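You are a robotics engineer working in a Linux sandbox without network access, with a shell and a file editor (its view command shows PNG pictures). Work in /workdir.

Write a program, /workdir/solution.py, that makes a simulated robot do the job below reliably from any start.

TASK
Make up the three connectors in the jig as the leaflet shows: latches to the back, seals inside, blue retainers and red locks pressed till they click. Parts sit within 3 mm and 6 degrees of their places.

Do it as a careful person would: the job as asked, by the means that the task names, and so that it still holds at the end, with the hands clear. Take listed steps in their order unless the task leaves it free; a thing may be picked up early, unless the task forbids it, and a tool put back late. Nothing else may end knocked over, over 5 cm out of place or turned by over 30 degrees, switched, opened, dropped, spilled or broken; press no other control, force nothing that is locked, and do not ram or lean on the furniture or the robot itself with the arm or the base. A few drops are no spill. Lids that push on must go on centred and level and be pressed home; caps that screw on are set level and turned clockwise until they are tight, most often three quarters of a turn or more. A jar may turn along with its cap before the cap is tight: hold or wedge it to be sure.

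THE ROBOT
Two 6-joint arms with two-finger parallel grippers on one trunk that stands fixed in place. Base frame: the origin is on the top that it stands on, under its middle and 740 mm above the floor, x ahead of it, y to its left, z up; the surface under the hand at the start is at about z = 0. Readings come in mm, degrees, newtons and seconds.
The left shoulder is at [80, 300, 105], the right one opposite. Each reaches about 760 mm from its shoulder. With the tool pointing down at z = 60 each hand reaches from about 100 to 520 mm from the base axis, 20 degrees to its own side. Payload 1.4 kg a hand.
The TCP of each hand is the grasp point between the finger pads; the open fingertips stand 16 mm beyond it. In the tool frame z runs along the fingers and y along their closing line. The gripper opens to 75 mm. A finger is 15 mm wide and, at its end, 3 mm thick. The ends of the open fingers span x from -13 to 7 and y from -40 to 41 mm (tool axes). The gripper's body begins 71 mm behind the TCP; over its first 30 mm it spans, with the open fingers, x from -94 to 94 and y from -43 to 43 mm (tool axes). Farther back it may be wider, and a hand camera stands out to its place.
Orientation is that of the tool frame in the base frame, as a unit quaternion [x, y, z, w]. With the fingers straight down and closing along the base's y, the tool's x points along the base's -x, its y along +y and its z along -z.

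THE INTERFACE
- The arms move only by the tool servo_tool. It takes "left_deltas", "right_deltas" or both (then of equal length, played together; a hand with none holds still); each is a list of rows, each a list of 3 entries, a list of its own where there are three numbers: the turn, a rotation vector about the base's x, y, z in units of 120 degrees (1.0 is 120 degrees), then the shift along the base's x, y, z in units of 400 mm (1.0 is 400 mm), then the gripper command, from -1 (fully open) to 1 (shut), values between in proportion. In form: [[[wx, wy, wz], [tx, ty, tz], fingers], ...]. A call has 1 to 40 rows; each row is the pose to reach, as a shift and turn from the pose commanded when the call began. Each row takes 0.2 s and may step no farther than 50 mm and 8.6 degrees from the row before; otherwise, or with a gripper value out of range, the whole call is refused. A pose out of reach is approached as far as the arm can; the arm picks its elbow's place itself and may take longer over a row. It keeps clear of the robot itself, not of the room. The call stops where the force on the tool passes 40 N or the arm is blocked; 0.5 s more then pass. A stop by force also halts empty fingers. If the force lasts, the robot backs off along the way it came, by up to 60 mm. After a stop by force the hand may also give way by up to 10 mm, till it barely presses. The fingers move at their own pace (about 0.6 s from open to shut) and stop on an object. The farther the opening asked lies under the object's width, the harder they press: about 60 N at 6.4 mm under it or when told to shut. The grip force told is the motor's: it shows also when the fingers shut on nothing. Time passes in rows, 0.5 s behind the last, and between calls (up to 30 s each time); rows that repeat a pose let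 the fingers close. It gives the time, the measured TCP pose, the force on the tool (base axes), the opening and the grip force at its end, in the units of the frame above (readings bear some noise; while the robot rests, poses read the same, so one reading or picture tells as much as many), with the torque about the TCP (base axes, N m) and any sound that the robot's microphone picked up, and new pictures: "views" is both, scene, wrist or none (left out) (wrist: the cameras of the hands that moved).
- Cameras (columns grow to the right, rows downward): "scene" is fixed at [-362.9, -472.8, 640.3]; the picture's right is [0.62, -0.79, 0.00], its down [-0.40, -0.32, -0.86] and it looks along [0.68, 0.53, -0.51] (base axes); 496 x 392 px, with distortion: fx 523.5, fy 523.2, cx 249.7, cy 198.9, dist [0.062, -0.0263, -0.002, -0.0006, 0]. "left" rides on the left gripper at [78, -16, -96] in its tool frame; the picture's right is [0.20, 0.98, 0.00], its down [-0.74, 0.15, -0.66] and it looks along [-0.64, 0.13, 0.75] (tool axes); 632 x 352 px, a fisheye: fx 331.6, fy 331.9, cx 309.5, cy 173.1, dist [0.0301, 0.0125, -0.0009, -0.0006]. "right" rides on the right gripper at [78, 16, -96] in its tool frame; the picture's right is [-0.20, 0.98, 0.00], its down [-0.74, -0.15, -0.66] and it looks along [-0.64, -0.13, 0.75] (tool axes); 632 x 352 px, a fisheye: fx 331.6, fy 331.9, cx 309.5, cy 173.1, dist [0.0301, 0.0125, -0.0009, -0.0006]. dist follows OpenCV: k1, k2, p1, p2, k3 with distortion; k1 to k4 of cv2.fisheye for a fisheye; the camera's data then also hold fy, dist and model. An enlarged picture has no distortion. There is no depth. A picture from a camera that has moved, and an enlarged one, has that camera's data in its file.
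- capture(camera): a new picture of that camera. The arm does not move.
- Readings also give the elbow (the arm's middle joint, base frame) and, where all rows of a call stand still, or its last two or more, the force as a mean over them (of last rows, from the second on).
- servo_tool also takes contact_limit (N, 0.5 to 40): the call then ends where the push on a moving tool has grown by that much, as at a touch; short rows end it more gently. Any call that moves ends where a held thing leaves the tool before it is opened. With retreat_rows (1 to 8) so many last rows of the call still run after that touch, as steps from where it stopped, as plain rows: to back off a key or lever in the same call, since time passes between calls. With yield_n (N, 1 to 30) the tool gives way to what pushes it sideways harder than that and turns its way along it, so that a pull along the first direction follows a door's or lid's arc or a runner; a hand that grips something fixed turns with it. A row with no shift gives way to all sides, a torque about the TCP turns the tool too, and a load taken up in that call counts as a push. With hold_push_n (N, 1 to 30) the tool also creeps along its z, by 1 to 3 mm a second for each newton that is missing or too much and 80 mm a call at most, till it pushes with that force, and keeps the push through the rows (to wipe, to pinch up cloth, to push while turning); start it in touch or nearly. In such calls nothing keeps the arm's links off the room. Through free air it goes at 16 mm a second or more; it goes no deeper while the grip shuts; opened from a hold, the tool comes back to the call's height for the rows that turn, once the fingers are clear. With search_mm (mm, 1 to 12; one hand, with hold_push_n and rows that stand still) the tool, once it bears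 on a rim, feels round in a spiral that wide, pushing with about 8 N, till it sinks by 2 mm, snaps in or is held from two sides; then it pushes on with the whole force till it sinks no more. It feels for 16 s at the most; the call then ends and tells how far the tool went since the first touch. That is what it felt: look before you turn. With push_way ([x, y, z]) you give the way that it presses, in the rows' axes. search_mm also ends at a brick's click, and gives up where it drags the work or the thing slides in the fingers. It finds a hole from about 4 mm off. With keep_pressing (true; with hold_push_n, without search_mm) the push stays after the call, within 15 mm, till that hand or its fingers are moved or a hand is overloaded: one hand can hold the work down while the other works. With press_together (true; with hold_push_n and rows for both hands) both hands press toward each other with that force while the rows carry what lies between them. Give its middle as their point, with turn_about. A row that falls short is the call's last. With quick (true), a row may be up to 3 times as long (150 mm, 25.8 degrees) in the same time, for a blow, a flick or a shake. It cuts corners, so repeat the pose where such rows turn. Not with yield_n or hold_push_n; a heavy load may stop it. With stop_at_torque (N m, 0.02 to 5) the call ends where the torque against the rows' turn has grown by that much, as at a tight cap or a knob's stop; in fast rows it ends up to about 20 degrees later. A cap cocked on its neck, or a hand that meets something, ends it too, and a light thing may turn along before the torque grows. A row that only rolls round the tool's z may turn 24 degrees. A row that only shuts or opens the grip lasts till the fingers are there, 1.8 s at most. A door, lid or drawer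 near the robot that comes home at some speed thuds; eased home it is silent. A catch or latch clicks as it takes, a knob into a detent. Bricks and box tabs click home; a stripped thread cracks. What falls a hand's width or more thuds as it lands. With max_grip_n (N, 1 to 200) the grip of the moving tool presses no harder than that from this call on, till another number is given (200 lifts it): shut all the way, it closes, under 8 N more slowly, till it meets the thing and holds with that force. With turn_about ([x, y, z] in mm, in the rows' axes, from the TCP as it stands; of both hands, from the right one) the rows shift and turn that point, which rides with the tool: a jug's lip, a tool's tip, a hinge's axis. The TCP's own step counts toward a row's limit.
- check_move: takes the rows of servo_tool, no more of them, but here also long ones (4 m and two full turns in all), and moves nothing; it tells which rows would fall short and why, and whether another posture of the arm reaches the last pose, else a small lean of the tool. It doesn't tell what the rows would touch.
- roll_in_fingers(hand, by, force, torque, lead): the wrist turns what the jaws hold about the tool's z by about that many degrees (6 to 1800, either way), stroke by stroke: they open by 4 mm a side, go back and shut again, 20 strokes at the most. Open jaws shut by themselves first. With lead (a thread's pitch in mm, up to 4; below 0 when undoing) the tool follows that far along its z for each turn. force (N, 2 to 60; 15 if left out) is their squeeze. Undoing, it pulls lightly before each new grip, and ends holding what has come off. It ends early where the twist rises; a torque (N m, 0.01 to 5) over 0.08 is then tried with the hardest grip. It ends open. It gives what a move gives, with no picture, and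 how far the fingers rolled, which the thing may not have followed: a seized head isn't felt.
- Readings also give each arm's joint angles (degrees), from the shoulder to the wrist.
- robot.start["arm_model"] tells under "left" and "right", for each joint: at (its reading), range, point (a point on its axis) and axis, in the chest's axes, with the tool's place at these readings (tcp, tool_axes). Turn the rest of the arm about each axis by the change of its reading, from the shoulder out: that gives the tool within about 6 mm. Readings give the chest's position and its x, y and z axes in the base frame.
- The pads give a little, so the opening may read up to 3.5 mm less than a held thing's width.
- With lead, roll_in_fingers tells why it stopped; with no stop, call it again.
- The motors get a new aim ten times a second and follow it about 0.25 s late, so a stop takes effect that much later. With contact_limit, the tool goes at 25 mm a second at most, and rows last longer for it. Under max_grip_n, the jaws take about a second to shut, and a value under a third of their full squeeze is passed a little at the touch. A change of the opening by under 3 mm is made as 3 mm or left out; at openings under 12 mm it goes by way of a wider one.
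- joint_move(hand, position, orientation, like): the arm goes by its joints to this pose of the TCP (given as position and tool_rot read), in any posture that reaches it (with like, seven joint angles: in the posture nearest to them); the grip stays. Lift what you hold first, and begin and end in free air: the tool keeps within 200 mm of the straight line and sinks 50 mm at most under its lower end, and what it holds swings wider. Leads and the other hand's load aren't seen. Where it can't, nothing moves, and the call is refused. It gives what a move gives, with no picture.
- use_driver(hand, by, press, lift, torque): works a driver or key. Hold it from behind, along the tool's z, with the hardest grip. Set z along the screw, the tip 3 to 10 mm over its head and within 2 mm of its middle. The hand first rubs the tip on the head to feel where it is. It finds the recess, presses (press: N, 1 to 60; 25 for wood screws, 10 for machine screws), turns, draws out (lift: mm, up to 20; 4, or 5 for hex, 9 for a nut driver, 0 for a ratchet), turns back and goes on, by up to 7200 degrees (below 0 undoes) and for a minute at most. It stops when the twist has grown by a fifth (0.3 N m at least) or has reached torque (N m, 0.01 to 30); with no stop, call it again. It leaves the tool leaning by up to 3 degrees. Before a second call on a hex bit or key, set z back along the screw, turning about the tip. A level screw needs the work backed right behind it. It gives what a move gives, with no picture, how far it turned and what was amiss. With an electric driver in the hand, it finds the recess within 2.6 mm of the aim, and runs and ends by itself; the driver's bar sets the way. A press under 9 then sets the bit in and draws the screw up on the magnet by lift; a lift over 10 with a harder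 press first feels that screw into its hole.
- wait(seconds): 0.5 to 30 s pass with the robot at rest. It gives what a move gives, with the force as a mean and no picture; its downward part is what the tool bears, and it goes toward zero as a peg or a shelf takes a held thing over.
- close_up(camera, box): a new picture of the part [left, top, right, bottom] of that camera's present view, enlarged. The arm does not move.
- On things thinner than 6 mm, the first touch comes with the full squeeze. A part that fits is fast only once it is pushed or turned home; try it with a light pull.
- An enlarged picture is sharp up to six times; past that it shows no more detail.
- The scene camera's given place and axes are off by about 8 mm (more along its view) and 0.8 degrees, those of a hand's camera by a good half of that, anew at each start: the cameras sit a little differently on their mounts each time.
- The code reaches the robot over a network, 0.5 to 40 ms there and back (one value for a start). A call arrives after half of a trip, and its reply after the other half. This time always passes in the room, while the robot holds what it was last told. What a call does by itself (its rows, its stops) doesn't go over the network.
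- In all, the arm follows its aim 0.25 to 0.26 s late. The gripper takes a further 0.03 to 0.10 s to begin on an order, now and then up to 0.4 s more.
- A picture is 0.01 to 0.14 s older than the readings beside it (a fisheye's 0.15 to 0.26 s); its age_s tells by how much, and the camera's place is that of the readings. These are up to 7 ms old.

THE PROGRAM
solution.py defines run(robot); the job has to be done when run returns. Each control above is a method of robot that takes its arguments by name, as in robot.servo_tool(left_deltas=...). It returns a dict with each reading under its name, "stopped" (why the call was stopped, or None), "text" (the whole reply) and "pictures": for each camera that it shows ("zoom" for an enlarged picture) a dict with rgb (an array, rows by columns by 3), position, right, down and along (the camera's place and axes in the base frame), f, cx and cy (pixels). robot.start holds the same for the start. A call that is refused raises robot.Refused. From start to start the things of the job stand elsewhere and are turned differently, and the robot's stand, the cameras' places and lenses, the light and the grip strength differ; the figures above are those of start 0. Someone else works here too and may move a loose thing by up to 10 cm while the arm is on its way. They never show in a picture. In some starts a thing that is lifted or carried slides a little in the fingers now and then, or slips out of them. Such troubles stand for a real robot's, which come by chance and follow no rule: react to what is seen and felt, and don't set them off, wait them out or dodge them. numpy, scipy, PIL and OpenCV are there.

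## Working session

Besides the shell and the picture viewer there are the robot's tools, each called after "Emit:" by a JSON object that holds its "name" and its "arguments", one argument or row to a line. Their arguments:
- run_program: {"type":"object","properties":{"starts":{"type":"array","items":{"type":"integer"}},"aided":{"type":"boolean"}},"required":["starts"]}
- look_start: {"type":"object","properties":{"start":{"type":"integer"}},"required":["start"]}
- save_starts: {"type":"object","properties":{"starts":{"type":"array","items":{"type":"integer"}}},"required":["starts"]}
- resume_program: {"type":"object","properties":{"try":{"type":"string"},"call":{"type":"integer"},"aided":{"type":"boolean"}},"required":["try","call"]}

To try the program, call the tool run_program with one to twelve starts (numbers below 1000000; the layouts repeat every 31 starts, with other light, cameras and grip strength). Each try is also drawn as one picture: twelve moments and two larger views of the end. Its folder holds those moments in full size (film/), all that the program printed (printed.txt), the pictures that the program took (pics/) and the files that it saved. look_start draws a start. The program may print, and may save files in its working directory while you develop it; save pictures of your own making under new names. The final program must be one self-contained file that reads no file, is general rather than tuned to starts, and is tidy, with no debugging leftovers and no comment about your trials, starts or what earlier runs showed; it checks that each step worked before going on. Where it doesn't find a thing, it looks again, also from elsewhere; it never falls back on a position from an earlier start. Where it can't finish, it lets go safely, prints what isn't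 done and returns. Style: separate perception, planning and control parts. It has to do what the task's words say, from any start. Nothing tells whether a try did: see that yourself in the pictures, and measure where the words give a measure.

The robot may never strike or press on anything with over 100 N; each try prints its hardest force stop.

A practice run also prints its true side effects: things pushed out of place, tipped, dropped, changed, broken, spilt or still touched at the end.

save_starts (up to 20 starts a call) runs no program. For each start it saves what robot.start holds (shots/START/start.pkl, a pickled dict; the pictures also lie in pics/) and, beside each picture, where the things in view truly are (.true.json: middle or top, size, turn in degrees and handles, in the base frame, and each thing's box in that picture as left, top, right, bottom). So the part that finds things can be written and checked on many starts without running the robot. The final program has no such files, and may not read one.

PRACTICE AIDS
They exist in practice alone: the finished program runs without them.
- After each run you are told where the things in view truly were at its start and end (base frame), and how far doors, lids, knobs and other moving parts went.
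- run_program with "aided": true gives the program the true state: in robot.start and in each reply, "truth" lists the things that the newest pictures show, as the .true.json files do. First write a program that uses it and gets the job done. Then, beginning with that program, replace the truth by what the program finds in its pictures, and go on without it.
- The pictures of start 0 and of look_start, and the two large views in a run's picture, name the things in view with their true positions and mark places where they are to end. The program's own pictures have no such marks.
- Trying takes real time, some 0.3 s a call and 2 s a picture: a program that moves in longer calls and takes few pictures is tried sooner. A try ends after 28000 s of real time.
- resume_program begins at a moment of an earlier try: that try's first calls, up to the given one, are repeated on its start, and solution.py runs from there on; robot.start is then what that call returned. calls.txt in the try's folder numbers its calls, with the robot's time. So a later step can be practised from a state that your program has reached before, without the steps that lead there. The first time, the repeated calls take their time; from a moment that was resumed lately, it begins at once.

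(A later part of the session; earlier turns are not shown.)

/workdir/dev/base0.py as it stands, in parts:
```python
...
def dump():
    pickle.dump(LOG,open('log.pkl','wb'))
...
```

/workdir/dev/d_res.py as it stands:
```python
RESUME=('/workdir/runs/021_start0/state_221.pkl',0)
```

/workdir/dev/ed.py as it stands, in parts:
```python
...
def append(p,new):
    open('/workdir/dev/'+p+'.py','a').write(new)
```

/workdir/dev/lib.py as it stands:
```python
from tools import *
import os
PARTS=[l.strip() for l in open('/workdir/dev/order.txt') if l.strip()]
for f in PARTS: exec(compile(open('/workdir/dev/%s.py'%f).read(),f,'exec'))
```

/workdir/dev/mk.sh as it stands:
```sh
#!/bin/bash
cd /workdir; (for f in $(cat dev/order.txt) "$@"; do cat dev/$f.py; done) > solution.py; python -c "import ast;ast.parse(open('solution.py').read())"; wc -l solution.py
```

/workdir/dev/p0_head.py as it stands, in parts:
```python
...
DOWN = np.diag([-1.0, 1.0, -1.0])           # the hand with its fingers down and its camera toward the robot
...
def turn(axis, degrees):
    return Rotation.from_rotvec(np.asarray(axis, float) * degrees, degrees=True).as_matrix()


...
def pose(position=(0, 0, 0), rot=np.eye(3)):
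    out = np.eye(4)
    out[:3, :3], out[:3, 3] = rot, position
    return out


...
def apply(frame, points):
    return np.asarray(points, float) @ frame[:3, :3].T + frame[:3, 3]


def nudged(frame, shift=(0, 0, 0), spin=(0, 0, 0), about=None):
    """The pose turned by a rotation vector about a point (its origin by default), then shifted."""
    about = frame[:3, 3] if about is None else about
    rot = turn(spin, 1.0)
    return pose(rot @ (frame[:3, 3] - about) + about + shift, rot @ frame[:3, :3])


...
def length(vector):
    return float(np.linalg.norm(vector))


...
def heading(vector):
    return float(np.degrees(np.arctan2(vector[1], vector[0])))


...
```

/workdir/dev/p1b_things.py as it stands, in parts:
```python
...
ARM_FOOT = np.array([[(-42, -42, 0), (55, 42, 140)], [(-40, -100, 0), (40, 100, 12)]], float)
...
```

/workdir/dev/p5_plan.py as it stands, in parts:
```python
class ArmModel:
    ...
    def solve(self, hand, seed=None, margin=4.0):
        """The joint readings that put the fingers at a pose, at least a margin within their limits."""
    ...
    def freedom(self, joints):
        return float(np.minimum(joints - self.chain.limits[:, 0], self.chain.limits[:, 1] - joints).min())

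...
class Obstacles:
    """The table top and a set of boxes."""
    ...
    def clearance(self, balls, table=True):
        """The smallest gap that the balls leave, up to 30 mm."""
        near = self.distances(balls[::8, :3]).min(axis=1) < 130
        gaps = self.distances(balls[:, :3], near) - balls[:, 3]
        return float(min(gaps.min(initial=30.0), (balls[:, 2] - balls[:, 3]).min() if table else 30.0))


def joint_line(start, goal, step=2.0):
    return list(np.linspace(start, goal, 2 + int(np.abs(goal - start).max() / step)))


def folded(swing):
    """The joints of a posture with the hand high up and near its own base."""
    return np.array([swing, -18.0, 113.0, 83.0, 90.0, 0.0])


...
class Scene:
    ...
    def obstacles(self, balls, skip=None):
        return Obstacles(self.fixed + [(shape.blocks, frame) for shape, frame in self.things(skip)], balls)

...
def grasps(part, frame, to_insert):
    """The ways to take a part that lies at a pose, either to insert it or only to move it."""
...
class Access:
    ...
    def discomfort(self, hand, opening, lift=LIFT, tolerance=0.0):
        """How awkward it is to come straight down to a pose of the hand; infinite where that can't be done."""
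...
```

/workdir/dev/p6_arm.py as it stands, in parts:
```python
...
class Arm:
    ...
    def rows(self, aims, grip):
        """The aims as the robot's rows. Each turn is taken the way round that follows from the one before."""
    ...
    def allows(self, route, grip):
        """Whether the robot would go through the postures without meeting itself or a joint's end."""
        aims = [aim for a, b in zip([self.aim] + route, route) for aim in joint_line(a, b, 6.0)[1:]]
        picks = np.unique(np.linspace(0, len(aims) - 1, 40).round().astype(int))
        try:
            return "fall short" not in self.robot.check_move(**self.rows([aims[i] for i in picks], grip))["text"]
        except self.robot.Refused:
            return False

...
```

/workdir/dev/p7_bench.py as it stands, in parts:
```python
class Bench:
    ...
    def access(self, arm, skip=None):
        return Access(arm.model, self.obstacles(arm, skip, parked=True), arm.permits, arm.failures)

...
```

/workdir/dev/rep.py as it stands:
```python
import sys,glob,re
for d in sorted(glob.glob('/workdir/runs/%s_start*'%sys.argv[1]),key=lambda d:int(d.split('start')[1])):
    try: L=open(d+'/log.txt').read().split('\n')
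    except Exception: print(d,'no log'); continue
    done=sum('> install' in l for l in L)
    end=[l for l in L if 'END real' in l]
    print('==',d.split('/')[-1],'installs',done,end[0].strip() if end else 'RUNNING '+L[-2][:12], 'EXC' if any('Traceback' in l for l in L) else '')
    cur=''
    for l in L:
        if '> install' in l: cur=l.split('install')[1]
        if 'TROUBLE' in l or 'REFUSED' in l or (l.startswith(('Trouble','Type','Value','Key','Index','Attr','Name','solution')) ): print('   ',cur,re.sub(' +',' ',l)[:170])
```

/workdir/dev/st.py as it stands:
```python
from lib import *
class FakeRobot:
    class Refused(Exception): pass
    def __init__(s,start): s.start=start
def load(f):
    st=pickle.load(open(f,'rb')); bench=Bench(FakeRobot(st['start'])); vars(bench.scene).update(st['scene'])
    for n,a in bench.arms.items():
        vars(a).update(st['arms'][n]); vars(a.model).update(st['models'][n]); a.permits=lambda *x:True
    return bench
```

```bash
cd /workdir; python dev/rep.py 025
```

```text
== 025_start1 installs 12 820 1025.6  END real 892 cpu 89 pics 177 rss 700 
     (seal, 0)  470 640.1 # TROUBLE the small seal does not go into its seat
     (retainer, 0)  562 730.2 # TROUBLE the small retainer is no longer where it was
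== 025_start2 installs 12 890 1197.3  END real 973 cpu 96 pics 190 rss 643 
     (lock, 1)  654 821.3 # TROUBLE another one was taken for the medium lock
     (lock, 0)  752 979.7 # TROUBLE the small lock is no longer where it was
== 025_start3 installs 12 1318 1674.7  END real 1572 cpu 432 pics 339 rss 604 
     (lock, 2)  605 840.0 # TROUBLE there is less room at the large lock than it seemed
     (lock, 0) 1041 1392.9 # TROUBLE the small lock is no longer where it was
     (lock, 0) 1138 1465.7 # TROUBLE the small lock is no longer where it was
== 025_start4 installs 12 1035 1228.7  END real 1055 cpu 110 pics 241 rss 554 
     (seal, 2)  237 268.4 # TROUBLE the large seal is no longer where it was
     (lock, 2)  355 429.9 # TROUBLE a pose is out of the left arm's reach
     (retainer, 1)  598 707.8 # TROUBLE the medium retainer is no longer where it was
     (retainer, 1)  683 772.6 # TROUBLE the medium retainer is no longer where it was
== 025_start5 installs 4 784  637.6  END real 532 cpu 73 pics 106 rss 588 
     (seal, 2)  284 295.2 # TROUBLE the large seal is no longer where it was
     (seal, 2)  361 342.3 # TROUBLE the large seal is no longer where it was
     (seal, 2)  439 393.4 # TROUBLE the large seal is no longer where it was
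     (seal, 2)  533 462.4 # TROUBLE the large seal is no longer where it was
     (seal, 2)  631 532.0 # TROUBLE the large seal is no longer where it was
     (seal, 2)  705 580.4 # TROUBLE the large seal is no longer where it was
     (seal, 2)  780 631.2 # TROUBLE the large seal is no longer where it was
== 025_start9 installs 12 697  956.2  END real 809 cpu 70 pics 160 rss 571 
     (lock, 2)  342 428.4 # TROUBLE a finger came down on something at the large lock
```

```bash
cd /workdir; cat dev/show.sh; grep -n "install (seal" runs/025_start5/log.txt; awk '$1>=205 && $1<=450' runs/025_start5/log.txt | cut -c1-230 | head -120
```

```text
#!/bin/bash
# show.sh run start from to [width]
awk -v a=$3 -v b=$4 '$1+0>=a && $1+0<=b' /workdir/runs/$1_start$2/log.txt | grep -v "= push\|^ \+File" | sed 's/  */ /g' | cut -c1-${5:-170}
173: 218  253.1  > install (seal, 2)
 205  235.2       ov44 track housing0 Fit(0.90/287 <[366.7 299.   -1. ] yaw-37.9 z[ 0.   -0.01  1.  ]>)
 205  235.2     < locate <[366.7 299.   -1. ] yaw-37.9 z[ 0.   -0.01  1.  ]> ([353.0, 304.0, 18.0], -38.0, 0) hand z [-0.    0.01 -1.  ]
 206  238.0       = set_fingers F [0.22, 0.37, 1.98] w 25.2 31.0
 207  240.1       = slide [-0.99 -0.62 -2.09] [-0.11  0.71 -0.  ] F [-0.4, 0.7, -2.6] w 25.2 30.8
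 208  240.1       ov45 track housing0 Fit(0.87/257 <[ 0.6  0.1 37.9] yaw-89.5 z[ 0. -0. -1.]>)
 208  240.1     < in_hand <[ 0.6  0.1 37.9] yaw-89.5 z[ 0. -0. -1.]> ([351.0, 304.0, 58.0], -38.0, 1) hand z [-0.02  0.01 -1.  ]
 208  240.1    < pick <[ 0.6  0.1 37.9] yaw-89.5 z[ 0. -0. -1.]>
 208  240.1       truth ([351.0, 304.0, 58.0], -38.0, 1) 
 208  240.1    > insert left (housing, 0) <[ 0.6  0.1 37.9] yaw-89.5 z[ 0. -0. -1.]>
 208  240.1     > carry left (housing, 0) <[ 0.6  0.1 37.9] yaw-89.5 z[ 0. -0. -1.]> (<[292.9 230.5  25. ] yaw-90.0 z[0. 0. 1.]>) 24
 210  243.7     < carry 0
 211  243.7       ov46 track housing0 Fit(0.90/189 <[ 0.5  0.1 38.1] yaw-89.4 z[ 0.  0. -1.]>)
 211  243.7     < in_hand <[ 0.5  0.1 38.1] yaw-89.4 z[ 0.  0. -1.]> ([285.0, 230.0, 66.0], -90.0, 0) hand z [-0. -0. -1.]
 211  243.7       ov47 track jig Fit(0.95/130 <[292.1 154.8  11. ] yaw-90.2 z[0. 0. 1.]>)
 212  246.4       = settle [ 0.4  -0.23 -0.29] [ 0.16  0.13 -0.19] F [1.3, 0.6, 1.6] w 25.2 30.5
 213  246.4       ov48 track housing0 Fit(0.93/203 <[ 0.5  0.2 38. ] yaw-89.4 z[ 0.  0. -1.]>)
 213  246.4     < in_hand <[ 0.5  0.2 38. ] yaw-89.4 z[ 0.  0. -1.]> ([282.0, 229.0, 49.0], -90.0, 0) hand z [-0.  0. -1.]
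 213  246.4       ov49 track jig Fit(0.98/93 <[292.2 155.1  11.8] yaw-90.3 z[0. 0. 1.]>)
 214  248.4       = descend [-0.05 -0.11  0.48] [ 0.3   0.03 -0.  ] F [0.5, 0.2, 2.6] w 25.2 30.8
 215  249.4       = push [-0.45 -0.33  0.2 ] [ 0.3   0.03 -0.  ] F [0.0, 1.1, 0.7] w 25.2 31.2
 215  249.4     > let_go left
 216  251.1        = set_fingers F [-0.32, 0.99, 0.59] w 37.4 0.0
 217  253.1        = slide [-0.39 -0.26 -0.66] [ 0.43  0.24 -0.1 ] F [-0.2, 1.3, -1.4] w 37.4 0.1
 217  253.1   > make_fast left (housing, 0)
 217  253.1    > gap_to_seat left (housing, 0)
 217  253.1     > measure_gap left (housing, 0)
 218  253.1        ov50 track jig Fit(0.99/82 <[291.5 155.4  11.9] yaw-90.3 z[0. 0. 1.]>)
 218  253.1      # gap 0.85 211.16
 218  253.1     < measure_gap -0.49
 218  253.1    < gap_to_seat -0.49
 218  253.1       truth ([282.0, 230.0, 31.0], -90.0, 0) 
 218  253.1  STATE 218
 218  253.1  > install (seal, 2)
 218  253.1   > fetch (seal, 2)
 218  253.1    > survey ((seal, 2))
 218  253.1    > choose function (seal, 2)
 218  253.1    > choose function (seal, 2)
 236  253.1    < choose (left, [[-0.   -0.94 -0.34]
 236  253.1    # plan None (left, [[-0.   -0.94 -0.34]
 236  253.1    > drag left (seal, 2) [[-0.   -0.94 -0.34]
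 236  253.1     > come_over left (seal, 2) <[162.6 316.4  24.5] yaw-90.0 z[-0.34 -0.32 -0.88]> 30
 237  258.7        = set_fingers F [0.71, 0.45, -2.06] w 30.2 0.1
 240  262.5        ov51 track seal2 Fit(0.98/106 <[155.6 312.    1.3] yaw68.4 z[ 0.02 -0.    1.  ]>)
 240  262.5      < locate <[155.6 312.    1.3] yaw68.4 z[ 0.02 -0.    1.  ]> ([139.0, 311.0, 5.0], -112.0, 0) hand z [-0.34 -0.32 -0.88]
 240  262.5     < come_over <[155.6 312.    1.3] yaw68.4 z[ 0.02 -0.    1.  ]>
 241  265.9       = set_fingers F [2.48, 0.94, 0.48] w 0.0 23.8
 243  270.6       = settle [0.14 0.55 0.29] [-0.23 -0.07  0.15] F [-1.0, 1.1, 2.1] w 0.0 23.7
 244  272.2       = descend [-0.45  0.39  2.46] [-0.18  0.    0.05] F [-1.0, 1.1, 5.4] w 0.0 23.6
 245  273.7       = push [-0.67  1.07  1.3 ] [0.31 0.3  0.01] F [1.9, 2.6, 6.8] w 0.0 24.2
 246  275.5       = push [-7.79 -0.63  0.18] [-0.33  1.86 -0.65] F [-3.3, 1.7, 4.9] w 0.0 24.0
 247  276.6       = push [-11.12  -2.68   0.67] [-0.35  2.16 -0.54] F [-4.8, -0.1, 3.8] w 0.0 24.1
 248  277.7       = push [ 6.02  4.84 -7.69] [ 1.8  -2.21  0.47] F [-3.8, 0.2, 2.5] w 0.0 23.6
 249  278.9       = push [ 1.07  3.89 -7.75] [ 1.48 -1.2   0.1 ] F [-4.5, -1.4, 1.7] w 0.0 23.6
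 250  280.0       = push [ 1.07  4.36 -7.79] [ 1.75 -1.07  0.03] F [-5.4, -1.3, 1.7] w 0.0 24.0
 251  281.2       = push [-0.74  4.24 -8.1 ] [ 1.62 -0.51 -0.04] F [-5.7, -1.2, 1.8] w 0.0 23.2
 252  282.3       = push [-0.78  4.95 -7.99] [ 1.73 -0.4  -0.25] F [-6.8, -1.7, 2.2] w 0.0 23.6
 253  283.4       = push [-0.05  4.88 -8.7 ] [ 2.03 -0.44 -0.22] F [-2.4, -0.3, 1.3] w 0.0 23.6
 254  285.6       = push [-1.1  -1.03  1.05] [-0.46  0.38  0.18] F [0.7, 1.3, 1.6] w 0.0 23.9
 255  287.5       = slide [ 0.08  0.32 -0.76] [ 0.08  0.23 -0.04] F [-0.3, -0.1, -1.9] w 0.0 23.7
 256  289.3       = set_fingers F [0.02, -0.01, -1.91] w 49.8 0.0
 256  289.3   > fetch (seal, 2)
 256  289.3    > survey ((seal, 2))
 256  289.3    > choose function (seal, 2)
 280  289.3    < choose (left, Grasp, <[282.8 375.5   0. ] yaw68.4 z[ 0. -0.  1.]>)
 280  289.3    # plan (left, <[218.  334.4  19.8] yaw-111.6 z[-0.02  0.   -1.  ]>, 29.20, <[282.8 375.5   0. ] yaw68.4 z[ 0. -0.  1.]>) None
 280  289.3    > pick left (seal, 2)
 280  289.3     > come_over left (seal, 2) <[218.  334.4  19.8] yaw-111.6 z[-0.02  0.   -1.  ]> 29.20
 281  292.4        = set_fingers F [0.26, 0.32, -2.18] w 28.8 0.0
 284  295.2        ov52 track seal2 Fit(0.00/106 <[217.5 334.    1.3] yaw68.4 z[ 0.02 -0.    1.  ]>)
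 284  295.2        ov53 track seal2 Fit(0.00/106 <[217.5 334.    1.3] yaw68.4 z[ 0.02 -0.    1.  ]>)
 284  295.2   # TROUBLE the large seal is no longer where it was
 284  295.2   > recover
 284  295.2    > clear_hand left
 285  297.5       = slide [-0.71  0.25 -0.68] [-0.    0.19 -0.32] F [-0.4, 0.0, -2.0] w 28.8 0.1
 286  299.0       = set_fingers F [-0.44, -1.36, -2.43] w 49.8 0.0
 286  299.0   > fetch (seal, 2)
 286  299.0    > survey ((seal, 2))
 291  301.9       ov54 identify seal2 Fit(0.88/107 <[157.9 317.6  -0.9] yaw68.2 z[ 0.01 -0.01  1.  ]>)
 291  301.9    > choose function (seal, 2)
 291  301.9    > choose function (seal, 2)
 309  301.9    < choose (left, [[-0.71 -0.5  -0.5 ]
 309  301.9    # plan None (left, [[-0.71 -0.5  -0.5 ]
 309  301.9    > drag left (seal, 2) [[-0.71 -0.5  -0.5 ]
 309  301.9     > come_over left (seal, 2) <[163.1 320.5  24.6] yaw-150.0 z[-0.5  -0.29 -0.82]> 30
 310  306.9        = set_fingers F [0.13, -2.05, -2.14] w 29.8 0.0
 313  310.1        ov55 track seal2 Fit(0.99/121 <[155.5 313.4   2.6] yaw68.3 z[ 0.01 -0.    1.  ]>)
 313  310.1      < locate <[155.5 313.4   2.6] yaw68.3 z[ 0.01 -0.    1.  ]> ([140.0, 313.0, 5.0], -112.0, 0) hand z [-0.5  -0.29 -0.81]
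 313  310.1     < come_over <[155.5 313.4   2.6] yaw68.3 z[ 0.01 -0.    1.  ]>
 314  313.4       = set_fingers F [-0.2, 0.92, 0.89] w 0.0 36.8
 316  318.0       = settle [-0.64 -0.33  0.65] [-0.16  0.01  0.19] F [0.2, 0.3, 2.2] w 0.0 37.6
 317  319.6       = descend [-0.65 -0.3   1.9 ] [-0.19  0.11  0.18] F [0.9, 0.8, 4.3] w 0.0 36.8
 318  321.3       = push [-0.72  0.23  0.98] [ 0.37  0.49 -0.01] F [2.1, 2.2, 5.8] w 0.0 37.7
 319  322.9       = push [-6.41  2.92  0.47] [ 0.84  1.3  -0.97] F [-4.8, 1.8, 3.9] w 0.0 36.8
 320  324.0       = push [ 5.61  3.53 -8.36] [ 1.12 -2.44  0.14] F [-2.3, 1.7, 4.5] w 0.0 37.4
 321  325.1       = push [ 1.07  5.26 -8.64] [ 1.51 -1.39 -0.56] F [-5.9, 2.1, 2.4] w 0.0 37.4
 322  326.3       = push [ 0.52  4.64 -8.73] [ 1.39 -1.28 -0.44] F [-4.8, 0.4, 3.1] w 0.0 36.4
 323  327.4       = push [ 0.72  4.68 -8.52] [ 1.09 -1.22 -0.25] F [-6.6, 0.5, 1.9] w 0.0 37.1
 324  328.6       = push [ 2.82  3.36 -8.59] [ 1.   -1.51 -0.02] F [-5.2, 1.4, 1.2] w 0.0 37.0
 325  329.7       = push [ 0.92  4.32 -8.91] [ 1.03 -1.23 -0.18] F [-5.6, 1.4, 2.7] w 0.0 37.0
 326  330.9       = push [ 2.04  3.35 -8.99] [ 1.09 -1.51 -0.36] F [-5.0, 1.4, 1.9] w 0.0 37.2
 327  333.0       = push [-4.94 -1.29  2.91] [-0.02  1.38  0.05] F [2.0, 1.0, -0.6] w 0.0 36.9
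 328  334.9       = slide [-1.25 -0.04 -0.92] [0.23 0.1  0.08] F [-0.7, 0.5, -2.0] w 0.0 37.0
 329  336.5       = set_fingers F [0.09, -0.14, -2.13] w 50.2 0.0
 329  336.5   > fetch (seal, 2)
 329  336.5    > survey ((seal, 2))
 329  336.5    > choose function (seal, 2)
 357  336.5    < choose (left, Grasp, <[282.8 375.5   0. ] yaw68.3 z[ 0. -0.  1.]>)
 357  336.5    # plan (left, <[213.8 285.5  21.1] yaw-111.7 z[-0.01  0.   -1.  ]>, 29.20, <[282.8 375.5   0. ] yaw68.3 z[ 0. -0.  1.]>) None
 357  336.5    > pick left (seal, 2)
 357  336.5     > come_over left (seal, 2) <[213.8 285.5  21.1] yaw-111.7 z[-0.01  0.   -1.  ]> 29.20
 358  339.5        = set_fingers F [0.06, -0.01, -2.2] w 29.2 0.1
 361  342.3        ov56 track seal2 Fit(0.00/106 <[213.4 285.    2.6] yaw68.3 z[ 0.01 -0.    1.  ]>)
 361  342.3        ov57 track seal2 Fit(0.00/106 <[213.4 285.    2.6] yaw68.3 z[ 0.01 -0.    1.  ]>)
 361  342.3   # TROUBLE the large seal is no longer where it was
 361  342.3   > recover
 361  342.3    > clear_hand left
 362  344.6       = slide [-0.79  0.05 -0.29] [-0.01  0.04  0.17] F [0.2, -1.5, -1.1] w 29.2 0.2
 363  346.1       = set_fingers F [-0.97, -0.6, -2.57] w 50.2 0.1
 363  346.1   > fetch (seal, 2)
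 363  346.1    > survey ((seal, 2))
```

View /workdir/runs/025_start5/film.png

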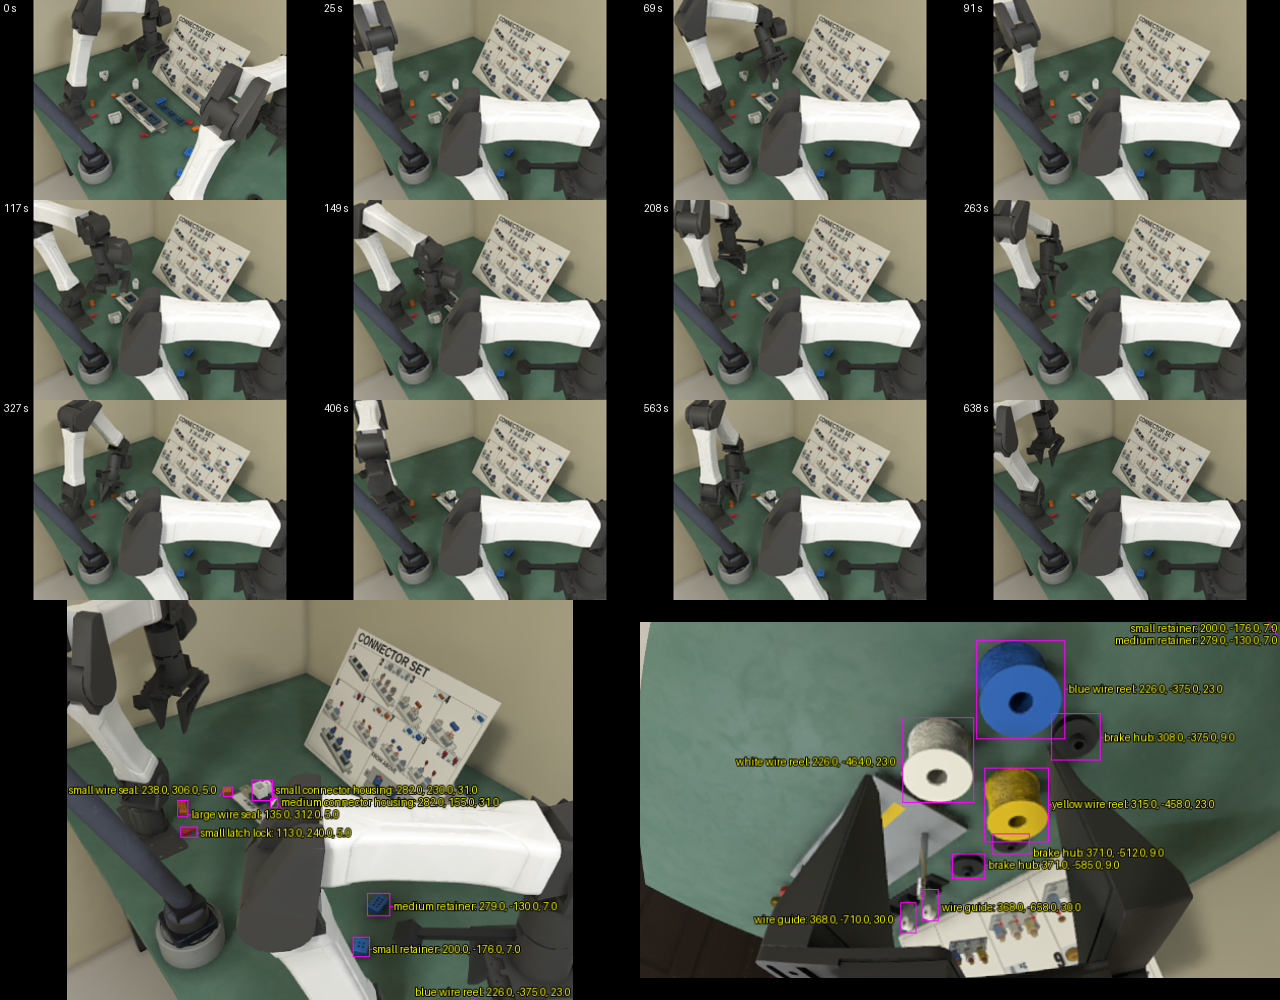

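```bash
cd /workdir/dev; sed -n 215,240p ../runs/025_start5/calls.txt | cut -c1-260; cat > t21.py <<'EOF'
from st import *
import time
b=load('/workdir/runs/025_start5/state_218.pkl')
print({k:v[:3,3].round() for k,v in b.scene.parts.items()}, b.scene.bases)
arm=b.arms['left']
for part in (('seal',2),('lock',0)):
    if part not in b.scene.parts: continue
    acc=b.access(arm,part); F=b.scene.parts[part]
    for g in grasps(part,F,False):
        hand=F@g.frame; out=[]
        j=None
        for h in (0,14,42):
            j=arm.model.solve(nudged(hand,h*Z),j,margin=-50)
            if j is None: out.append('noIK'); break
            balls=arm.model.balls(j,g.opening)
            out.append('f%.0f c%.0f'%(arm.model.freedom(j),acc.obstacles.clearance(balls,table=False)))
        print(part,g.opening,hand[:3,2].round(2),hand[:3,0].round(2),out,None if j is None else j.round(), acc.discomfort(hand,g.opening))
EOF
python t21.py
```

```text
215 249.4 s servo_tool
216 251.1 s servo_tool
217 253.1 s servo_tool
218 253.1 s close_up
219 255.6 s check_move
220 255.6 s check_move
221 255.7 s check_move
222 255.7 s check_move
223 255.8 s check_move
224 255.8 s check_move
225 255.8 s check_move
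226 256.0 s check_move
227 256.2 s check_move
228 256.4 s check_move
229 256.4 s check_move
230 256.6 s check_move
231 256.6 s check_move
232 256.7 s check_move
233 256.8 s check_move
234 256.9 s check_move
235 256.9 s check_move
236 257.0 s check_move
237 258.7 s servo_tool
238 258.8 s check_move
239 262.5 s servo_tool
240 262.5 s close_up
{('seal', 2): array([157., 315.,  -1.]), ('housing', 1): array([293., 156.,  12.]), ('seal', 0): array([256., 308.,  -1.]), ('housing', 0): array([293., 231.,  12.]), ('housing', 2): array([293.,  71.,  12.]), ('retainer', 2): array([390., 147.,  -0.]), ('lock', 1): array([236.,  21.,   4.]), ('lock', 2): array([398.,  -8.,   4.]), ('retainer', 1): array([ 300., -131.,    2.]), ('retainer', 0): array([ 222., -180.,    3.]), ('seal', 1): array([400., -59.,  -1.])} [array([ 60.1, 299.9,  64.4]), array([  60.1, -300.1,   64.4])]
('seal', 2) 53.3 [-0.01  0.01 -1.  ] [-0.93  0.37  0.01] ['f25 c-44', 'f23 c-35', 'f16 c-7'] [  1. -29. 142.  72.  90. -20.] inf
('seal', 2) 53.3 [-0.17  0.07 -0.98] [-0.91  0.36  0.19] ['f25 c-36', 'f21 c-26', 'f13 c1'] [  4. -19. 139.  75.  93. -16.] inf
('seal', 2) 53.3 [ 0.15 -0.06 -0.99] [-0.92  0.37 -0.16] ['f21 c-48', 'f24 c-45', 'f18 c-21'] [ -4. -40. 145.  70.  86. -24.] inf
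('seal', 2) 53.3 [-0.33  0.13 -0.94] [-0.87  0.34  0.35] ['f22 c-27', 'f18 c-13', 'f11 c12'] [  6.  -7. 135.  77.  95. -13.] inf
('seal', 2) 53.3 [ 0.31 -0.12 -0.94] [-0.88  0.35 -0.33] ['f17 c-46', 'f20 c-46', 'f17 c-32'] [-14. -51. 148.  71.  79. -33.] inf
('seal', 2) 53.3 [-0.51  0.21 -0.83] [-0.77  0.31  0.55] ['f17 c-3', 'f14 c2', 'f7 c17'] [  9.   7. 130.  81.  97.  -9.] inf
('seal', 2) 53.3 [ 0.5  -0.19 -0.85] [-0.78  0.31 -0.53] ['noIK'] None inf
('seal', 2) 47.3 [-0.01  0.01 -1.  ] [-0.93  0.37  0.01] ['f25 c-44', 'f23 c-35', 'f16 c-7'] [  1. -29. 142.  72.  90. -20.] inf
('seal', 2) 47.3 [-0.17  0.07 -0.98] [-0.91  0.36  0.19] ['f25 c-36', 'f21 c-26', 'f13 c1'] [  4. -19. 139.  75.  93. -16.] inf
('seal', 2) 47.3 [ 0.15 -0.06 -0.99] [-0.92  0.37 -0.16] ['f21 c-48', 'f24 c-45', 'f18 c-21'] [ -4. -40. 145.  70.  86. -24.] inf
('seal', 2) 47.3 [-0.33  0.13 -0.94] [-0.87  0.34  0.35] ['f22 c-27', 'f18 c-13', 'f11 c12'] [  6.  -7. 135.  77.  95. -13.] inf
('seal', 2) 47.3 [ 0.31 -0.12 -0.94] [-0.88  0.35 -0.33] ['f17 c-46', 'f20 c-46', 'f17 c-32'] [-14. -51. 148.  71.  79. -33.] inf
('seal', 2) 47.3 [-0.51  0.21 -0.83] [-0.77  0.31  0.55] ['f17 c-3', 'f14 c2', 'f7 c17'] [  9.   7. 130.  81.  97.  -9.] inf
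('seal', 2) 47.3 [ 0.5  -0.19 -0.85] [-0.78  0.31 -0.53] ['noIK'] None inf
('seal', 2) 53.3 [-0.01  0.01 -1.  ] [ 0.93 -0.37 -0.01] ['f-14 c-48', 'f-14 c-43', 'f-14 c-37'] [-28. -52. 149.  87.  90. 132.] inf
('seal', 2) 53.3 [ 0.15 -0.06 -0.99] [ 0.92 -0.37  0.16] ['noIK'] None inf
('seal', 2) 53.3 [-0.17  0.07 -0.98] [ 0.91 -0.36 -0.19] ['f-29 c-43', 'f-29 c-41', 'f-29 c-27'] [-13. -42. 146.  89.  96. 147.] inf
('seal', 2) 53.3 [ 0.31 -0.12 -0.94] [ 0.88 -0.35  0.33] ['noIK'] None inf
('seal', 2) 53.3 [-0.33  0.13 -0.94] [ 0.87 -0.34 -0.35] ['f-40 c-36', 'f-40 c-30', 'f-39 c-18'] [ -4. -31. 142.  91.  99. 157.] inf
('seal', 2) 53.3 [ 0.5  -0.19 -0.85] [ 0.78 -0.31  0.53] ['f8 c-47', 'f9 c-47', 'f-0 c-47'] [-113.  -38.  159.   88.   67.   42.] inf
('seal', 2) 53.3 [-0.51  0.21 -0.83] [ 0.77 -0.31 -0.55] ['f-48 c-19', 'f-48 c-17', 'f-48 c-2'] [  3. -15. 137.  95. 100. 166.] inf
('seal', 2) 47.3 [-0.01  0.01 -1.  ] [ 0.93 -0.37 -0.01] ['f-14 c-48', 'f-14 c-44', 'f-14 c-37'] [-28. -52. 149.  87.  90. 132.] inf
('seal', 2) 47.3 [ 0.15 -0.06 -0.99] [ 0.92 -0.37  0.16] ['noIK'] None inf
('seal', 2) 47.3 [-0.17  0.07 -0.98] [ 0.91 -0.36 -0.19] ['f-29 c-45', 'f-29 c-41', 'f-29 c-27'] [-13. -42. 146.  89.  96. 147.] inf
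('seal', 2) 47.3 [ 0.31 -0.12 -0.94] [ 0.88 -0.35  0.33] ['noIK'] None inf
('seal', 2) 47.3 [-0.33  0.13 -0.94] [ 0.87 -0.34 -0.35] ['f-40 c-39', 'f-40 c-29', 'f-39 c-18'] [ -4. -31. 142.  91.  99. 157.] inf
('seal', 2) 47.3 [ 0.5  -0.19 -0.85] [ 0.78 -0.31  0.53] ['f8 c-47', 'f9 c-47', 'f-0 c-47'] [-113.  -38.  159.   88.   67.   42.] inf
('seal', 2) 47.3 [-0.51  0.21 -0.83] [ 0.77 -0.31 -0.55] ['f-48 c-18', 'f-48 c-17', 'f-48 c-1'] [  3. -15. 137.  95. 100. 166.] inf
('seal', 2) 29.2 [-0.01  0.01 -1.  ] [-0.37 -0.93 -0.  ] ['f23 c-23', 'f21 c-23', 'f14 c-7'] [-26. -33. 144.  74.  90.  43.] inf
('seal', 2) 29.2 [-0.07 -0.15 -0.99] [-0.36 -0.92  0.17] ['f25 c-26', 'f21 c-23', 'f13 c-1'] [-33. -24. 142.  75.  84.  36.] inf
('seal', 2) 29.2 [ 0.05  0.17 -0.98] [-0.37 -0.91 -0.18] ['f21 c-26', 'f21 c-26', 'f14 c-18'] [-16. -41. 145.  74.  98.  53.] inf
('seal', 2) 29.2 [-0.14 -0.31 -0.94] [-0.34 -0.88  0.34] ['f23 c-17', 'f19 c-10', 'f12 c4'] [-39. -13. 139.  76.  80.  29.] inf
('seal', 2) 29.2 [ 0.12  0.33 -0.94] [-0.35 -0.87 -0.35] ['f19 c-24', 'f18 c-24', 'f12 c-21'] [  0. -46. 147.  76. 109.  68.] inf
('seal', 2) 29.2 [-0.21 -0.5  -0.84] [-0.3  -0.78  0.54] ['f20 c-4', 'f16 c2', 'f9 c15'] [-44.   1. 135.  79.  77.  23.] inf
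('seal', 2) 29.2 [ 0.19  0.51 -0.84] [-0.32 -0.77 -0.55] ['f15 c-22', 'f11 c-22', 'f4 c-22'] [ 27. -44. 148.  84. 123.  98.] inf
('seal', 2) 23.2 [-0.01  0.01 -1.  ] [-0.37 -0.93 -0.  ] ['f23 c-23', 'f21 c-23', 'f14 c-7'] [-26. -33. 144.  74.  90.  43.] inf
('seal', 2) 23.2 [-0.07 -0.15 -0.99] [-0.36 -0.92  0.17] ['f25 c-26', 'f21 c-23', 'f13 c1'] [-33. -24. 142.  75.  84.  36.] inf
('seal', 2) 23.2 [ 0.05  0.17 -0.98] [-0.37 -0.91 -0.18] ['f21 c-26', 'f21 c-26', 'f14 c-18'] [-16. -41. 145.  74.  98.  53.] inf
('seal', 2) 23.2 [-0.14 -0.31 -0.94] [-0.34 -0.88  0.34] ['f23 c-17', 'f19 c-10', 'f12 c7'] [-39. -13. 139.  76.  80.  29.] inf
('seal', 2) 23.2 [ 0.12  0.33 -0.94] [-0.35 -0.87 -0.35] ['f19 c-24', 'f18 c-24', 'f12 c-21'] [  0. -46. 147.  76. 109.  68.] inf
('seal', 2) 23.2 [-0.21 -0.5  -0.84] [-0.3  -0.78  0.54] ['f20 c-4', 'f16 c2', 'f9 c17'] [-44.   1. 135.  79.  77.  23.] inf
('seal', 2) 23.2 [ 0.19  0.51 -0.84] [-0.32 -0.77 -0.55] ['f15 c-22', 'f11 c-22', 'f4 c-22'] [ 27. -44. 148.  84. 123.  98.] inf
('seal', 2) 29.2 [-0.01  0.01 -1.  ] [0.37 0.93 0.  ] ['f17 c-24', 'f13 c-24', 'f6 c-20'] [ 19. -44. 148.  82.  90. -91.] inf
('seal', 2) 29.2 [ 0.05  0.17 -0.98] [0.37 0.91 0.18] ['f17 c-25', 'f14 c-25', 'f7 c-24'] [ 36. -42. 149.  81. 100. -74.] inf
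('seal', 2) 29.2 [-0.07 -0.15 -0.99] [ 0.36  0.92 -0.17] ['f9 c-25', 'f9 c-25', 'f4 c-18'] [   2.  -41.  145.   84.   81. -109.] inf
('seal', 2) 29.2 [ 0.12  0.33 -0.94] [0.35 0.87 0.35] ['f16 c-26', 'f16 c-26', 'f8 c-26'] [ 52. -35. 151.  80. 107. -57.] inf
('seal', 2) 29.2 [-0.14 -0.31 -0.94] [ 0.34  0.88 -0.34] ['f-9 c-24', 'f-9 c-20', 'f-9 c-13'] [ -15.  -34.  143.   88.   75. -127.] inf
('seal', 2) 29.2 [ 0.19  0.51 -0.84] [0.32 0.77 0.55] ['f17 c-25', 'f19 c-25', 'f9 c-25'] [ 66. -21. 152.  79. 113. -40.] inf
('seal', 2) 29.2 [-0.21 -0.5  -0.84] [ 0.3   0.78 -0.54] ['f-26 c-16', 'f-26 c-16', 'f-26 c-5'] [ -29.  -21.  140.   92.   70. -144.] inf
('seal', 2) 23.2 [-0.01  0.01 -1.  ] [0.37 0.93 0.  ] ['f17 c-24', 'f13 c-24', 'f6 c-19'] [ 19. -44. 148.  82.  90. -91.] inf
('seal', 2) 23.2 [ 0.05  0.17 -0.98] [0.37 0.91 0.18] ['f17 c-25', 'f14 c-25', 'f7 c-24'] [ 36. -42. 149.  81. 100. -74.] inf
('seal', 2) 23.2 [-0.07 -0.15 -0.99] [ 0.36  0.92 -0.17] ['f9 c-25', 'f9 c-25', 'f4 c-18'] [   2.  -41.  145.   84.   81. -109.] inf
('seal', 2) 23.2 [ 0.12  0.33 -0.94] [0.35 0.87 0.35] ['f16 c-26', 'f16 c-26', 'f8 c-26'] [ 52. -35. 151.  80. 107. -57.] inf
('seal', 2) 23.2 [-0.14 -0.31 -0.94] [ 0.34  0.88 -0.34] ['f-9 c-24', 'f-9 c-18', 'f-9 c-10'] [ -15.  -34.  143.   88.   75. -127.] inf
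('seal', 2) 23.2 [ 0.19  0.51 -0.84] [0.32 0.77 0.55] ['f17 c-25', 'f19 c-25', 'f9 c-25'] [ 66. -21. 152.  79. 113. -40.] inf
('seal', 2) 23.2 [-0.21 -0.5  -0.84] [ 0.3   0.78 -0.54] ['f-26 c-13', 'f-26 c-13', 'f-26 c-3'] [ -29.  -21.  140.   92.   70. -144.] inf
```

```bash
cd /workdir/dev; cat rs.sh; cat > d_exp.py <<'EOF'

def experiment(job):
    b=job.bench; arm=b.arms['left']; rng=np.random.default_rng(1); out=[]
    foot=Obstacles([(ARM_FOOT, pose((*arm.model.base[:2],0)))],())
    while len(out)<700:
        r=rng.uniform(55,170); az=rng.uniform(-130,110)
        p=arm.model.base*(1,1,0)+turn(Z,az)@X*r+2*Z
        rot=turn(Z,rng.uniform(0,360))@DOWN@turn(Y,rng.uniform(-45,45))@turn(X,rng.choice([0,0,rng.uniform(-25,25)]))
        hand=pose(p-rot@(1,0,16),rot); opening=rng.choice([0,25,50])
        j=arm.model.solve(hand,margin=2)
        if j is None: continue
        balls=arm.model.balls(j,opening)
        if (balls[:,2]-balls[:,3]).min()<-6: continue
        c=foot.clearance(balls,table=False)
        if not -35<c<15: continue
        way=[arm.model.solve(nudged(hand,h*Z),j,0) for h in (42,21,0)]
        if any(w is None for w in way): continue
        above=[np.r_[folded(q[0])[:5],q[5]] for q in (arm.aim,way[0])]
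        route=above+way
        aims=[aim for a,bb in zip([arm.aim]+route,route) for aim in joint_line(a,bb,6.0)[1:]]
        picks=np.unique(np.linspace(0,len(aims)-1,40).round().astype(int))
        try: t=arm.robot.check_move(**arm.rows([aims[i] for i in picks],1-opening/37.5))['text']
        except arm.robot.Refused as e: t='REF '+str(e)
        out.append((hand,j,opening,c,t,len(picks)))
    pickle.dump(out,open('probe.pkl','wb'))
EOF
./rs.sh 025_start5 218 1; ./mk.sh d_res d_exp d_log
```

```text
#!/bin/bash
# rs.sh run_folder call count
echo "RESUME=('/workdir/runs/$1/state_$2.pkl',$3)" > /workdir/dev/d_res.py; /workdir/dev/mk.sh d_res d_log
2097 solution.py
2122 solution.py
```

Emit:
{"name": "resume_program", "arguments": {
  "try": "025_start5",
  "call": 218,
  "aided": true
}}

```text
start 5: the program ran to its end; ended at 280 s after 700 calls; force stops 0; side effects: none; picture: runs/026_start5/film.png
truly, at the start (base frame, mm): small connector housing middle [353.0, 304.0, 18.0], turned -38.0 degrees; small wire seal middle [238.0, 306.0, 5.0], turned -28.0 degrees; medium connector housing middle [271.0, 450.0, 18.0], turned 48.0 degrees; medium wire seal middle [378.0, -60.0, 5.0], turned -9.0 degrees; large connector housing middle [162.0, 155.0, 18.0], turned 169.0 degrees; large wire seal middle [139.0, 311.0, 5.0], turned -112.0 degrees; small retainer middle [200.0, -176.0, 7.0], turned 37.0 degrees; small latch lock middle [113.0, 240.0, 5.0], turned -93.0 degrees; medium retainer middle [279.0, -130.0, 7.0], turned -164.0 degrees; medium latch lock middle [209.0, 32.0, 5.0], turned -140.0 degrees; large retainer middle [373.0, 145.0, 7.0], turned 3.0 degrees; large latch lock middle [384.0, -19.0, 5.0], turned 26.0 degrees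; brake hub middle [308.0, -375.0, 9.0], turned -180.0 degrees; yellow wire reel middle [315.0, -458.0, 23.0], turned 180.0 degrees; blue wire reel middle [226.0, -375.0, 23.0], turned -180.0 degrees; leaflet middle [557.0, 137.0, 133.0], turned -95.0 degrees
truly, at the end (base frame, mm): small connector housing middle [282.0, 230.0, 31.0], turned -90.0 degrees; small wire seal middle [238.0, 306.0, 5.0], turned -28.0 degrees; medium connector housing middle [282.0, 155.0, 31.0], turned -90.0 degrees; medium wire seal middle [378.0, -60.0, 5.0], turned -9.0 degrees; large wire seal middle [139.0, 311.0, 5.0], turned -112.0 degrees; small retainer middle [200.0, -176.0, 7.0], turned 37.0 degrees; small latch lock middle [113.0, 240.0, 5.0], turned -93.0 degrees; medium retainer middle [279.0, -130.0, 7.0], turned -164.0 degrees; large retainer middle [373.0, 145.0, 7.0], turned 3.0 degrees; large latch lock middle [384.0, -19.0, 5.0], turned 26.0 degrees; blue wire reel middle [226.0, -375.0, 23.0], turned -180.0 degrees; white wire reel middle [226.0, -464.0, 23.0], turned -180.0 degrees; brake hub middle [308.0, -375.0, 9.0], turned -180.0 degrees; yellow wire reel middle [315.0, -458.0, 23.0], turned 180.0 degrees; brake hub middle [371.0, -512.0, 9.0], turned -180.0 degrees; leaflet middle [557.0, 137.0, 133.0], turned -95.0 degrees
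```

```bash
cd /workdir/dev; cat > t22.py <<'EOF'
from st import *
import collections,re
b=load('/workdir/runs/025_start5/state_218.pkl'); arm=b.arms['left']
out=pickle.load(open('/workdir/runs/026_start5/probe.pkl','rb'))
print(collections.Counter(re.sub(r'[-\d.]+','#',o[4])[:200] for o in out).most_common(8))
ok=np.array(['fall short' not in o[4] for o in out]); c=np.array([o[3] for o in out])
for lo in range(-35,15,5):
    m=(c>=lo)&(c<lo+5); print(lo,m.sum(),ok[m].mean().round(2))
EOF
python t22.py; ls ../runs/025_start5/ov | head -60 | tail -12
```

```text
[("left hand would fall short: row #, #, #, # (row #: the arm would meet the robot's body; short by # mm and # degrees; no clear posture reaches the last pose from here)", 150), ("left hand would fall short: row #, #, # (row #: the arm would meet the robot's body; short by # mm and # degrees; no clear posture reaches the last pose from here)", 105), ('every row is in reach', 73), ("left hand would fall short: row #, #, #, #, # (row #: the arm would meet the robot's body; short by # mm and # degrees; no clear posture reaches the last pose from here)", 72), ("left hand would fall short: row #, #, # (row #: the arm would meet the robot's body; short by # mm and # degrees; no clear posture reaches the last pose from here; it does with the tool turned by [#, ", 62), ("left hand would fall short: row #, #, #, # (row #: the arm would meet the robot's body; short by # mm and # degrees; no clear posture reaches the last pose from here; it does with the tool turned by [", 53), ("left hand would fall short: row #, #, #, #, #, # (row #: the arm would meet the robot's body; short by # mm and # degrees; no clear posture reaches the last pose from here)", 52), ("left hand would fall short: row #, #, #, #, # (row #: the arm would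 meet the robot's body; short by # mm and # degrees; no clear posture reaches the last pose from here; it does with the tool turned b", 32)]
-35 85 0.01
-30 67 0.03
-25 71 0.01
-20 74 0.04
-15 62 0.06
-10 121 0.05
-5 63 0.11
0 50 0.2
5 54 0.2
10 53 0.53
049.jpg
050.jpg
051.jpg
052.jpg
053.jpg
054.jpg
055.jpg
056.jpg
057.jpg
058.jpg
059.jpg
060.jpg
```

```bash
cd /workdir/dev; cat >> t22.py <<'EOF'
rows=[]
for (hand,j,op,c,t,n),k in zip(out,ok):
    tip=apply(hand,(1,0,16))-arm.model.base; r=length(tip[:2]); az=heading(tip); rad=turn(Z,az)
    z=rad.T@hand[:3,2]; x=rad.T@hand[:3,0]
    m=re.search(r'short by ([\d.]+) mm',t)
    rows.append((r,az,op,c,z,heading(x),k,m and m.group(1)))
for r in sorted(rows,key=lambda r:r[0]):
    if r[6] and r[0]<135: print('r%.0f az%.0f op%d c%.0f z%s xyaw%.0f'%(r[0],r[1],r[2],r[3],r[4].round(2),r[5]))
print('fails with c>5')
for r in sorted(rows,key=lambda r:r[0]):
    if not r[6] and r[3]>8: print('r%.0f az%.0f op%d c%.0f z%s xyaw%.0f short %s'%(r[0],r[1],r[2],r[3],r[4].round(2),r[5],r[7]))
EOF
python t22.py | tail -n +12
```

```text
r96 az-3 op50 c9 z[-0.34  0.38 -0.86] xyaw114
r98 az37 op0 c3 z[-0.42  0.38 -0.83] xyaw117
r107 az-26 op0 c-24 z[-0.25 -0.24 -0.94] xyaw-137
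r111 az20 op25 c-15 z[-0.31 -0.16 -0.94] xyaw-152
r111 az-14 op50 c11 z[-0.41 -0.33 -0.85] xyaw-141
r111 az-27 op0 c15 z[-0.33  0.35 -0.88] xyaw115
r113 az-39 op25 c-3 z[-0.09 -0.5  -0.86] xyaw-100
r114 az25 op25 c-14 z[-0.23  0.25 -0.94] xyaw-164
r114 az1 op25 c14 z[-0.33 -0.43 -0.84] xyaw-127
r115 az-23 op50 c0 z[-0.1  -0.04 -0.99] xyaw-114
r116 az-3 op25 c14 z[-0.14 -0.54 -0.83] xyaw-104
r118 az13 op0 c-6 z[-0.32 -0.19 -0.93] xyaw-153
r118 az-41 op50 c9 z[-0.25  0.35 -0.9 ] xyaw108
r119 az-6 op0 c11 z[-0.24  0.4  -0.89] xyaw121
r119 az-5 op50 c11 z[-0.22 -0.41 -0.89] xyaw-119
r119 az33 op0 c13 z[-0.16 -0.52 -0.84] xyaw-98
r121 az-21 op0 c-4 z[-0.16  0.28 -0.95] xyaw-156
r122 az-35 op50 c0 z[-0.24  0.39 -0.89] xyaw121
r122 az19 op50 c-30 z[ 0.11  0.1  -0.99] xyaw-138
r123 az-34 op25 c-9 z[-0.24 -0.25 -0.94] xyaw-134
r124 az14 op0 c-11 z[-0.15 -0.12 -0.98] xyaw-141
r124 az-63 op25 c-5 z[-0.19 -0.1  -0.98] xyaw-152
r125 az35 op25 c3 z[-0.4  -0.1  -0.91] xyaw-166
r125 az5 op25 c7 z[-0.22  0.3  -0.93] xyaw126
r126 az26 op0 c3 z[ 0.01 -0.02 -1.  ] xyaw112
r126 az-37 op50 c-13 z[-0.28 -0.15 -0.95] xyaw-152
r127 az62 op50 c13 z[-0.49 -0.13 -0.86] xyaw-165
r129 az-58 op25 c3 z[-0.35 -0.03 -0.94] xyaw-175
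r130 az-11 op25 c12 z[ 0.08  0.41 -0.91] xyaw79
r130 az38 op25 c10 z[ 0.11  0.55 -0.83] xyaw-102
r130 az-6 op50 c6 z[ 0.12 -0.41 -0.91] xyaw-94
r132 az-39 op50 c6 z[ 0.01 -0.1  -0.99] xyaw-82
r133 az10 op50 c3 z[-0.01  0.03 -1.  ] xyaw-74
r134 az-10 op0 c-26 z[ 0.01  0.01 -1.  ] xyaw-142
r134 az70 op50 c6 z[-0.33 -0.55 -0.77] xyaw-121
r135 az-115 op0 c10 z[ 0.03 -0.03 -1.  ] xyaw131
fails with c>5
r119 az-91 op0 c12 z[-0.04 -0.24 -0.97] xyaw79 short 28.0
r119 az83 op0 c8 z[-0.22 -0.25 -0.94] xyaw-49 short 12.0
r120 az-123 op50 c11 z[-0.08  0.34 -0.94] xyaw104 short 11.0
r120 az-87 op25 c14 z[-0.63 -0.02 -0.78] xyaw-178 short 23.0
r121 az12 op25 c11 z[ 0.02  0.29 -0.96] xyaw-95 short 8.0
r121 az-91 op50 c12 z[-0.59  0.09 -0.8 ] xyaw172 short 14.0
r122 az59 op0 c9 z[ 0.06  0.57 -0.82] xyaw84 short 8.0
r123 az-124 op0 c11 z[ 0.06  0.23 -0.97] xyaw-104 short 13.0
r123 az48 op0 c10 z[ 0.08 -0.2  -0.98] xyaw-68 short 14.0
r124 az19 op0 c12 z[ 0.01  0.03 -1.  ] xyaw-100 short 19.0
r124 az-121 op25 c11 z[ 0.   -0.02 -1.  ] xyaw95 short 17.0
r125 az81 op0 c14 z[ 0.04 -0.17 -0.98] xyaw-75 short 24.0
r126 az-53 op0 c11 z[-0.04  0.35 -0.94] xyaw97 short 22.0
r127 az-122 op0 c14 z[-0.23 -0.4  -0.89] xyaw-125 short 12.0
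r127 az32 op25 c8 z[-0.06 -0.16 -0.98] xyaw70 short 18.0
r127 az-94 op25 c8 z[-0.   -0.23 -0.97] xyaw89 short 25.0
r127 az-125 op25 c8 z[ 0.14  0.24 -0.96] xyaw79 short 8.0
r129 az-121 op25 c13 z[ 0.05 -0.55 -0.83] xyaw138 short 13.0
r130 az86 op0 c14 z[ 0.27 -0.55 -0.79] xyaw117 short 19.0
r130 az-96 op25 c15 z[-0.43  0.45 -0.78] xyaw133 short 14.0
r134 az77 op25 c13 z[-0.19  0.35 -0.92] xyaw118 short 9.0
r134 az74 op25 c11 z[ 0.08 -0.35 -0.93] xyaw103 short 27.0
r134 az-102 op50 c10 z[-0.55  0.33 -0.77] xyaw149 short 13.0
r136 az-116 op25 c14 z[-0.28 -0.15 -0.95] xyaw-96 short 19.0
r138 az94 op0 c15 z[ 0.12 -0.27 -0.96] xyaw-69 short 24.0
r138 az-59 op0 c12 z[ 0.02  0.45 -0.89] xyaw48 short 4.0
r139 az-118 op50 c13 z[ 0.23 -0.14 -0.96] xyaw121 short 21.0
r142 az-91 op50 c10 z[-0.15 -0.03 -0.99] xyaw-167 short 16.0
r142 az-63 op25 c9 z[ 0.09 -0.17 -0.98] xyaw119 short 20.0
r144 az-104 op50 c10 z[-0.03 -0.27 -0.96] xyaw-96 short 9.0
r145 az-107 op25 c13 z[-0.05 -0.07 -1.  ] xyaw-125 short 8.0
r145 az-64 op25 c14 z[ 0.07  0.18 -0.98] xyaw70 short 21.0
r146 az63 op50 c9 z[ 0.08  0.21 -0.98] xyaw-112 short 8.0
r148 az-71 op50 c10 z[ 0.21  0.23 -0.95] xyaw-128 short 11.0
r151 az70 op25 c10 z[ 0.17 -0.47 -0.87] xyaw-70 short 12.0
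r153 az-106 op50 c9 z[ 0.03  0.31 -0.95] xyaw64 short 10.0
r155 az76 op50 c11 z[ 0.15 -0.24 -0.96] xyaw-58 short 3.0
r161 az-107 op25 c9 z[ 0.27 -0.27 -0.92] xyaw-45 short 24.0
r162 az-121 op25 c8 z[ 0.32 -0.26 -0.91] xyaw83 short 10.0
r170 az25 op50 c8 z[ 0.12 -0.54 -0.84] xyaw-56 short 4.0
```

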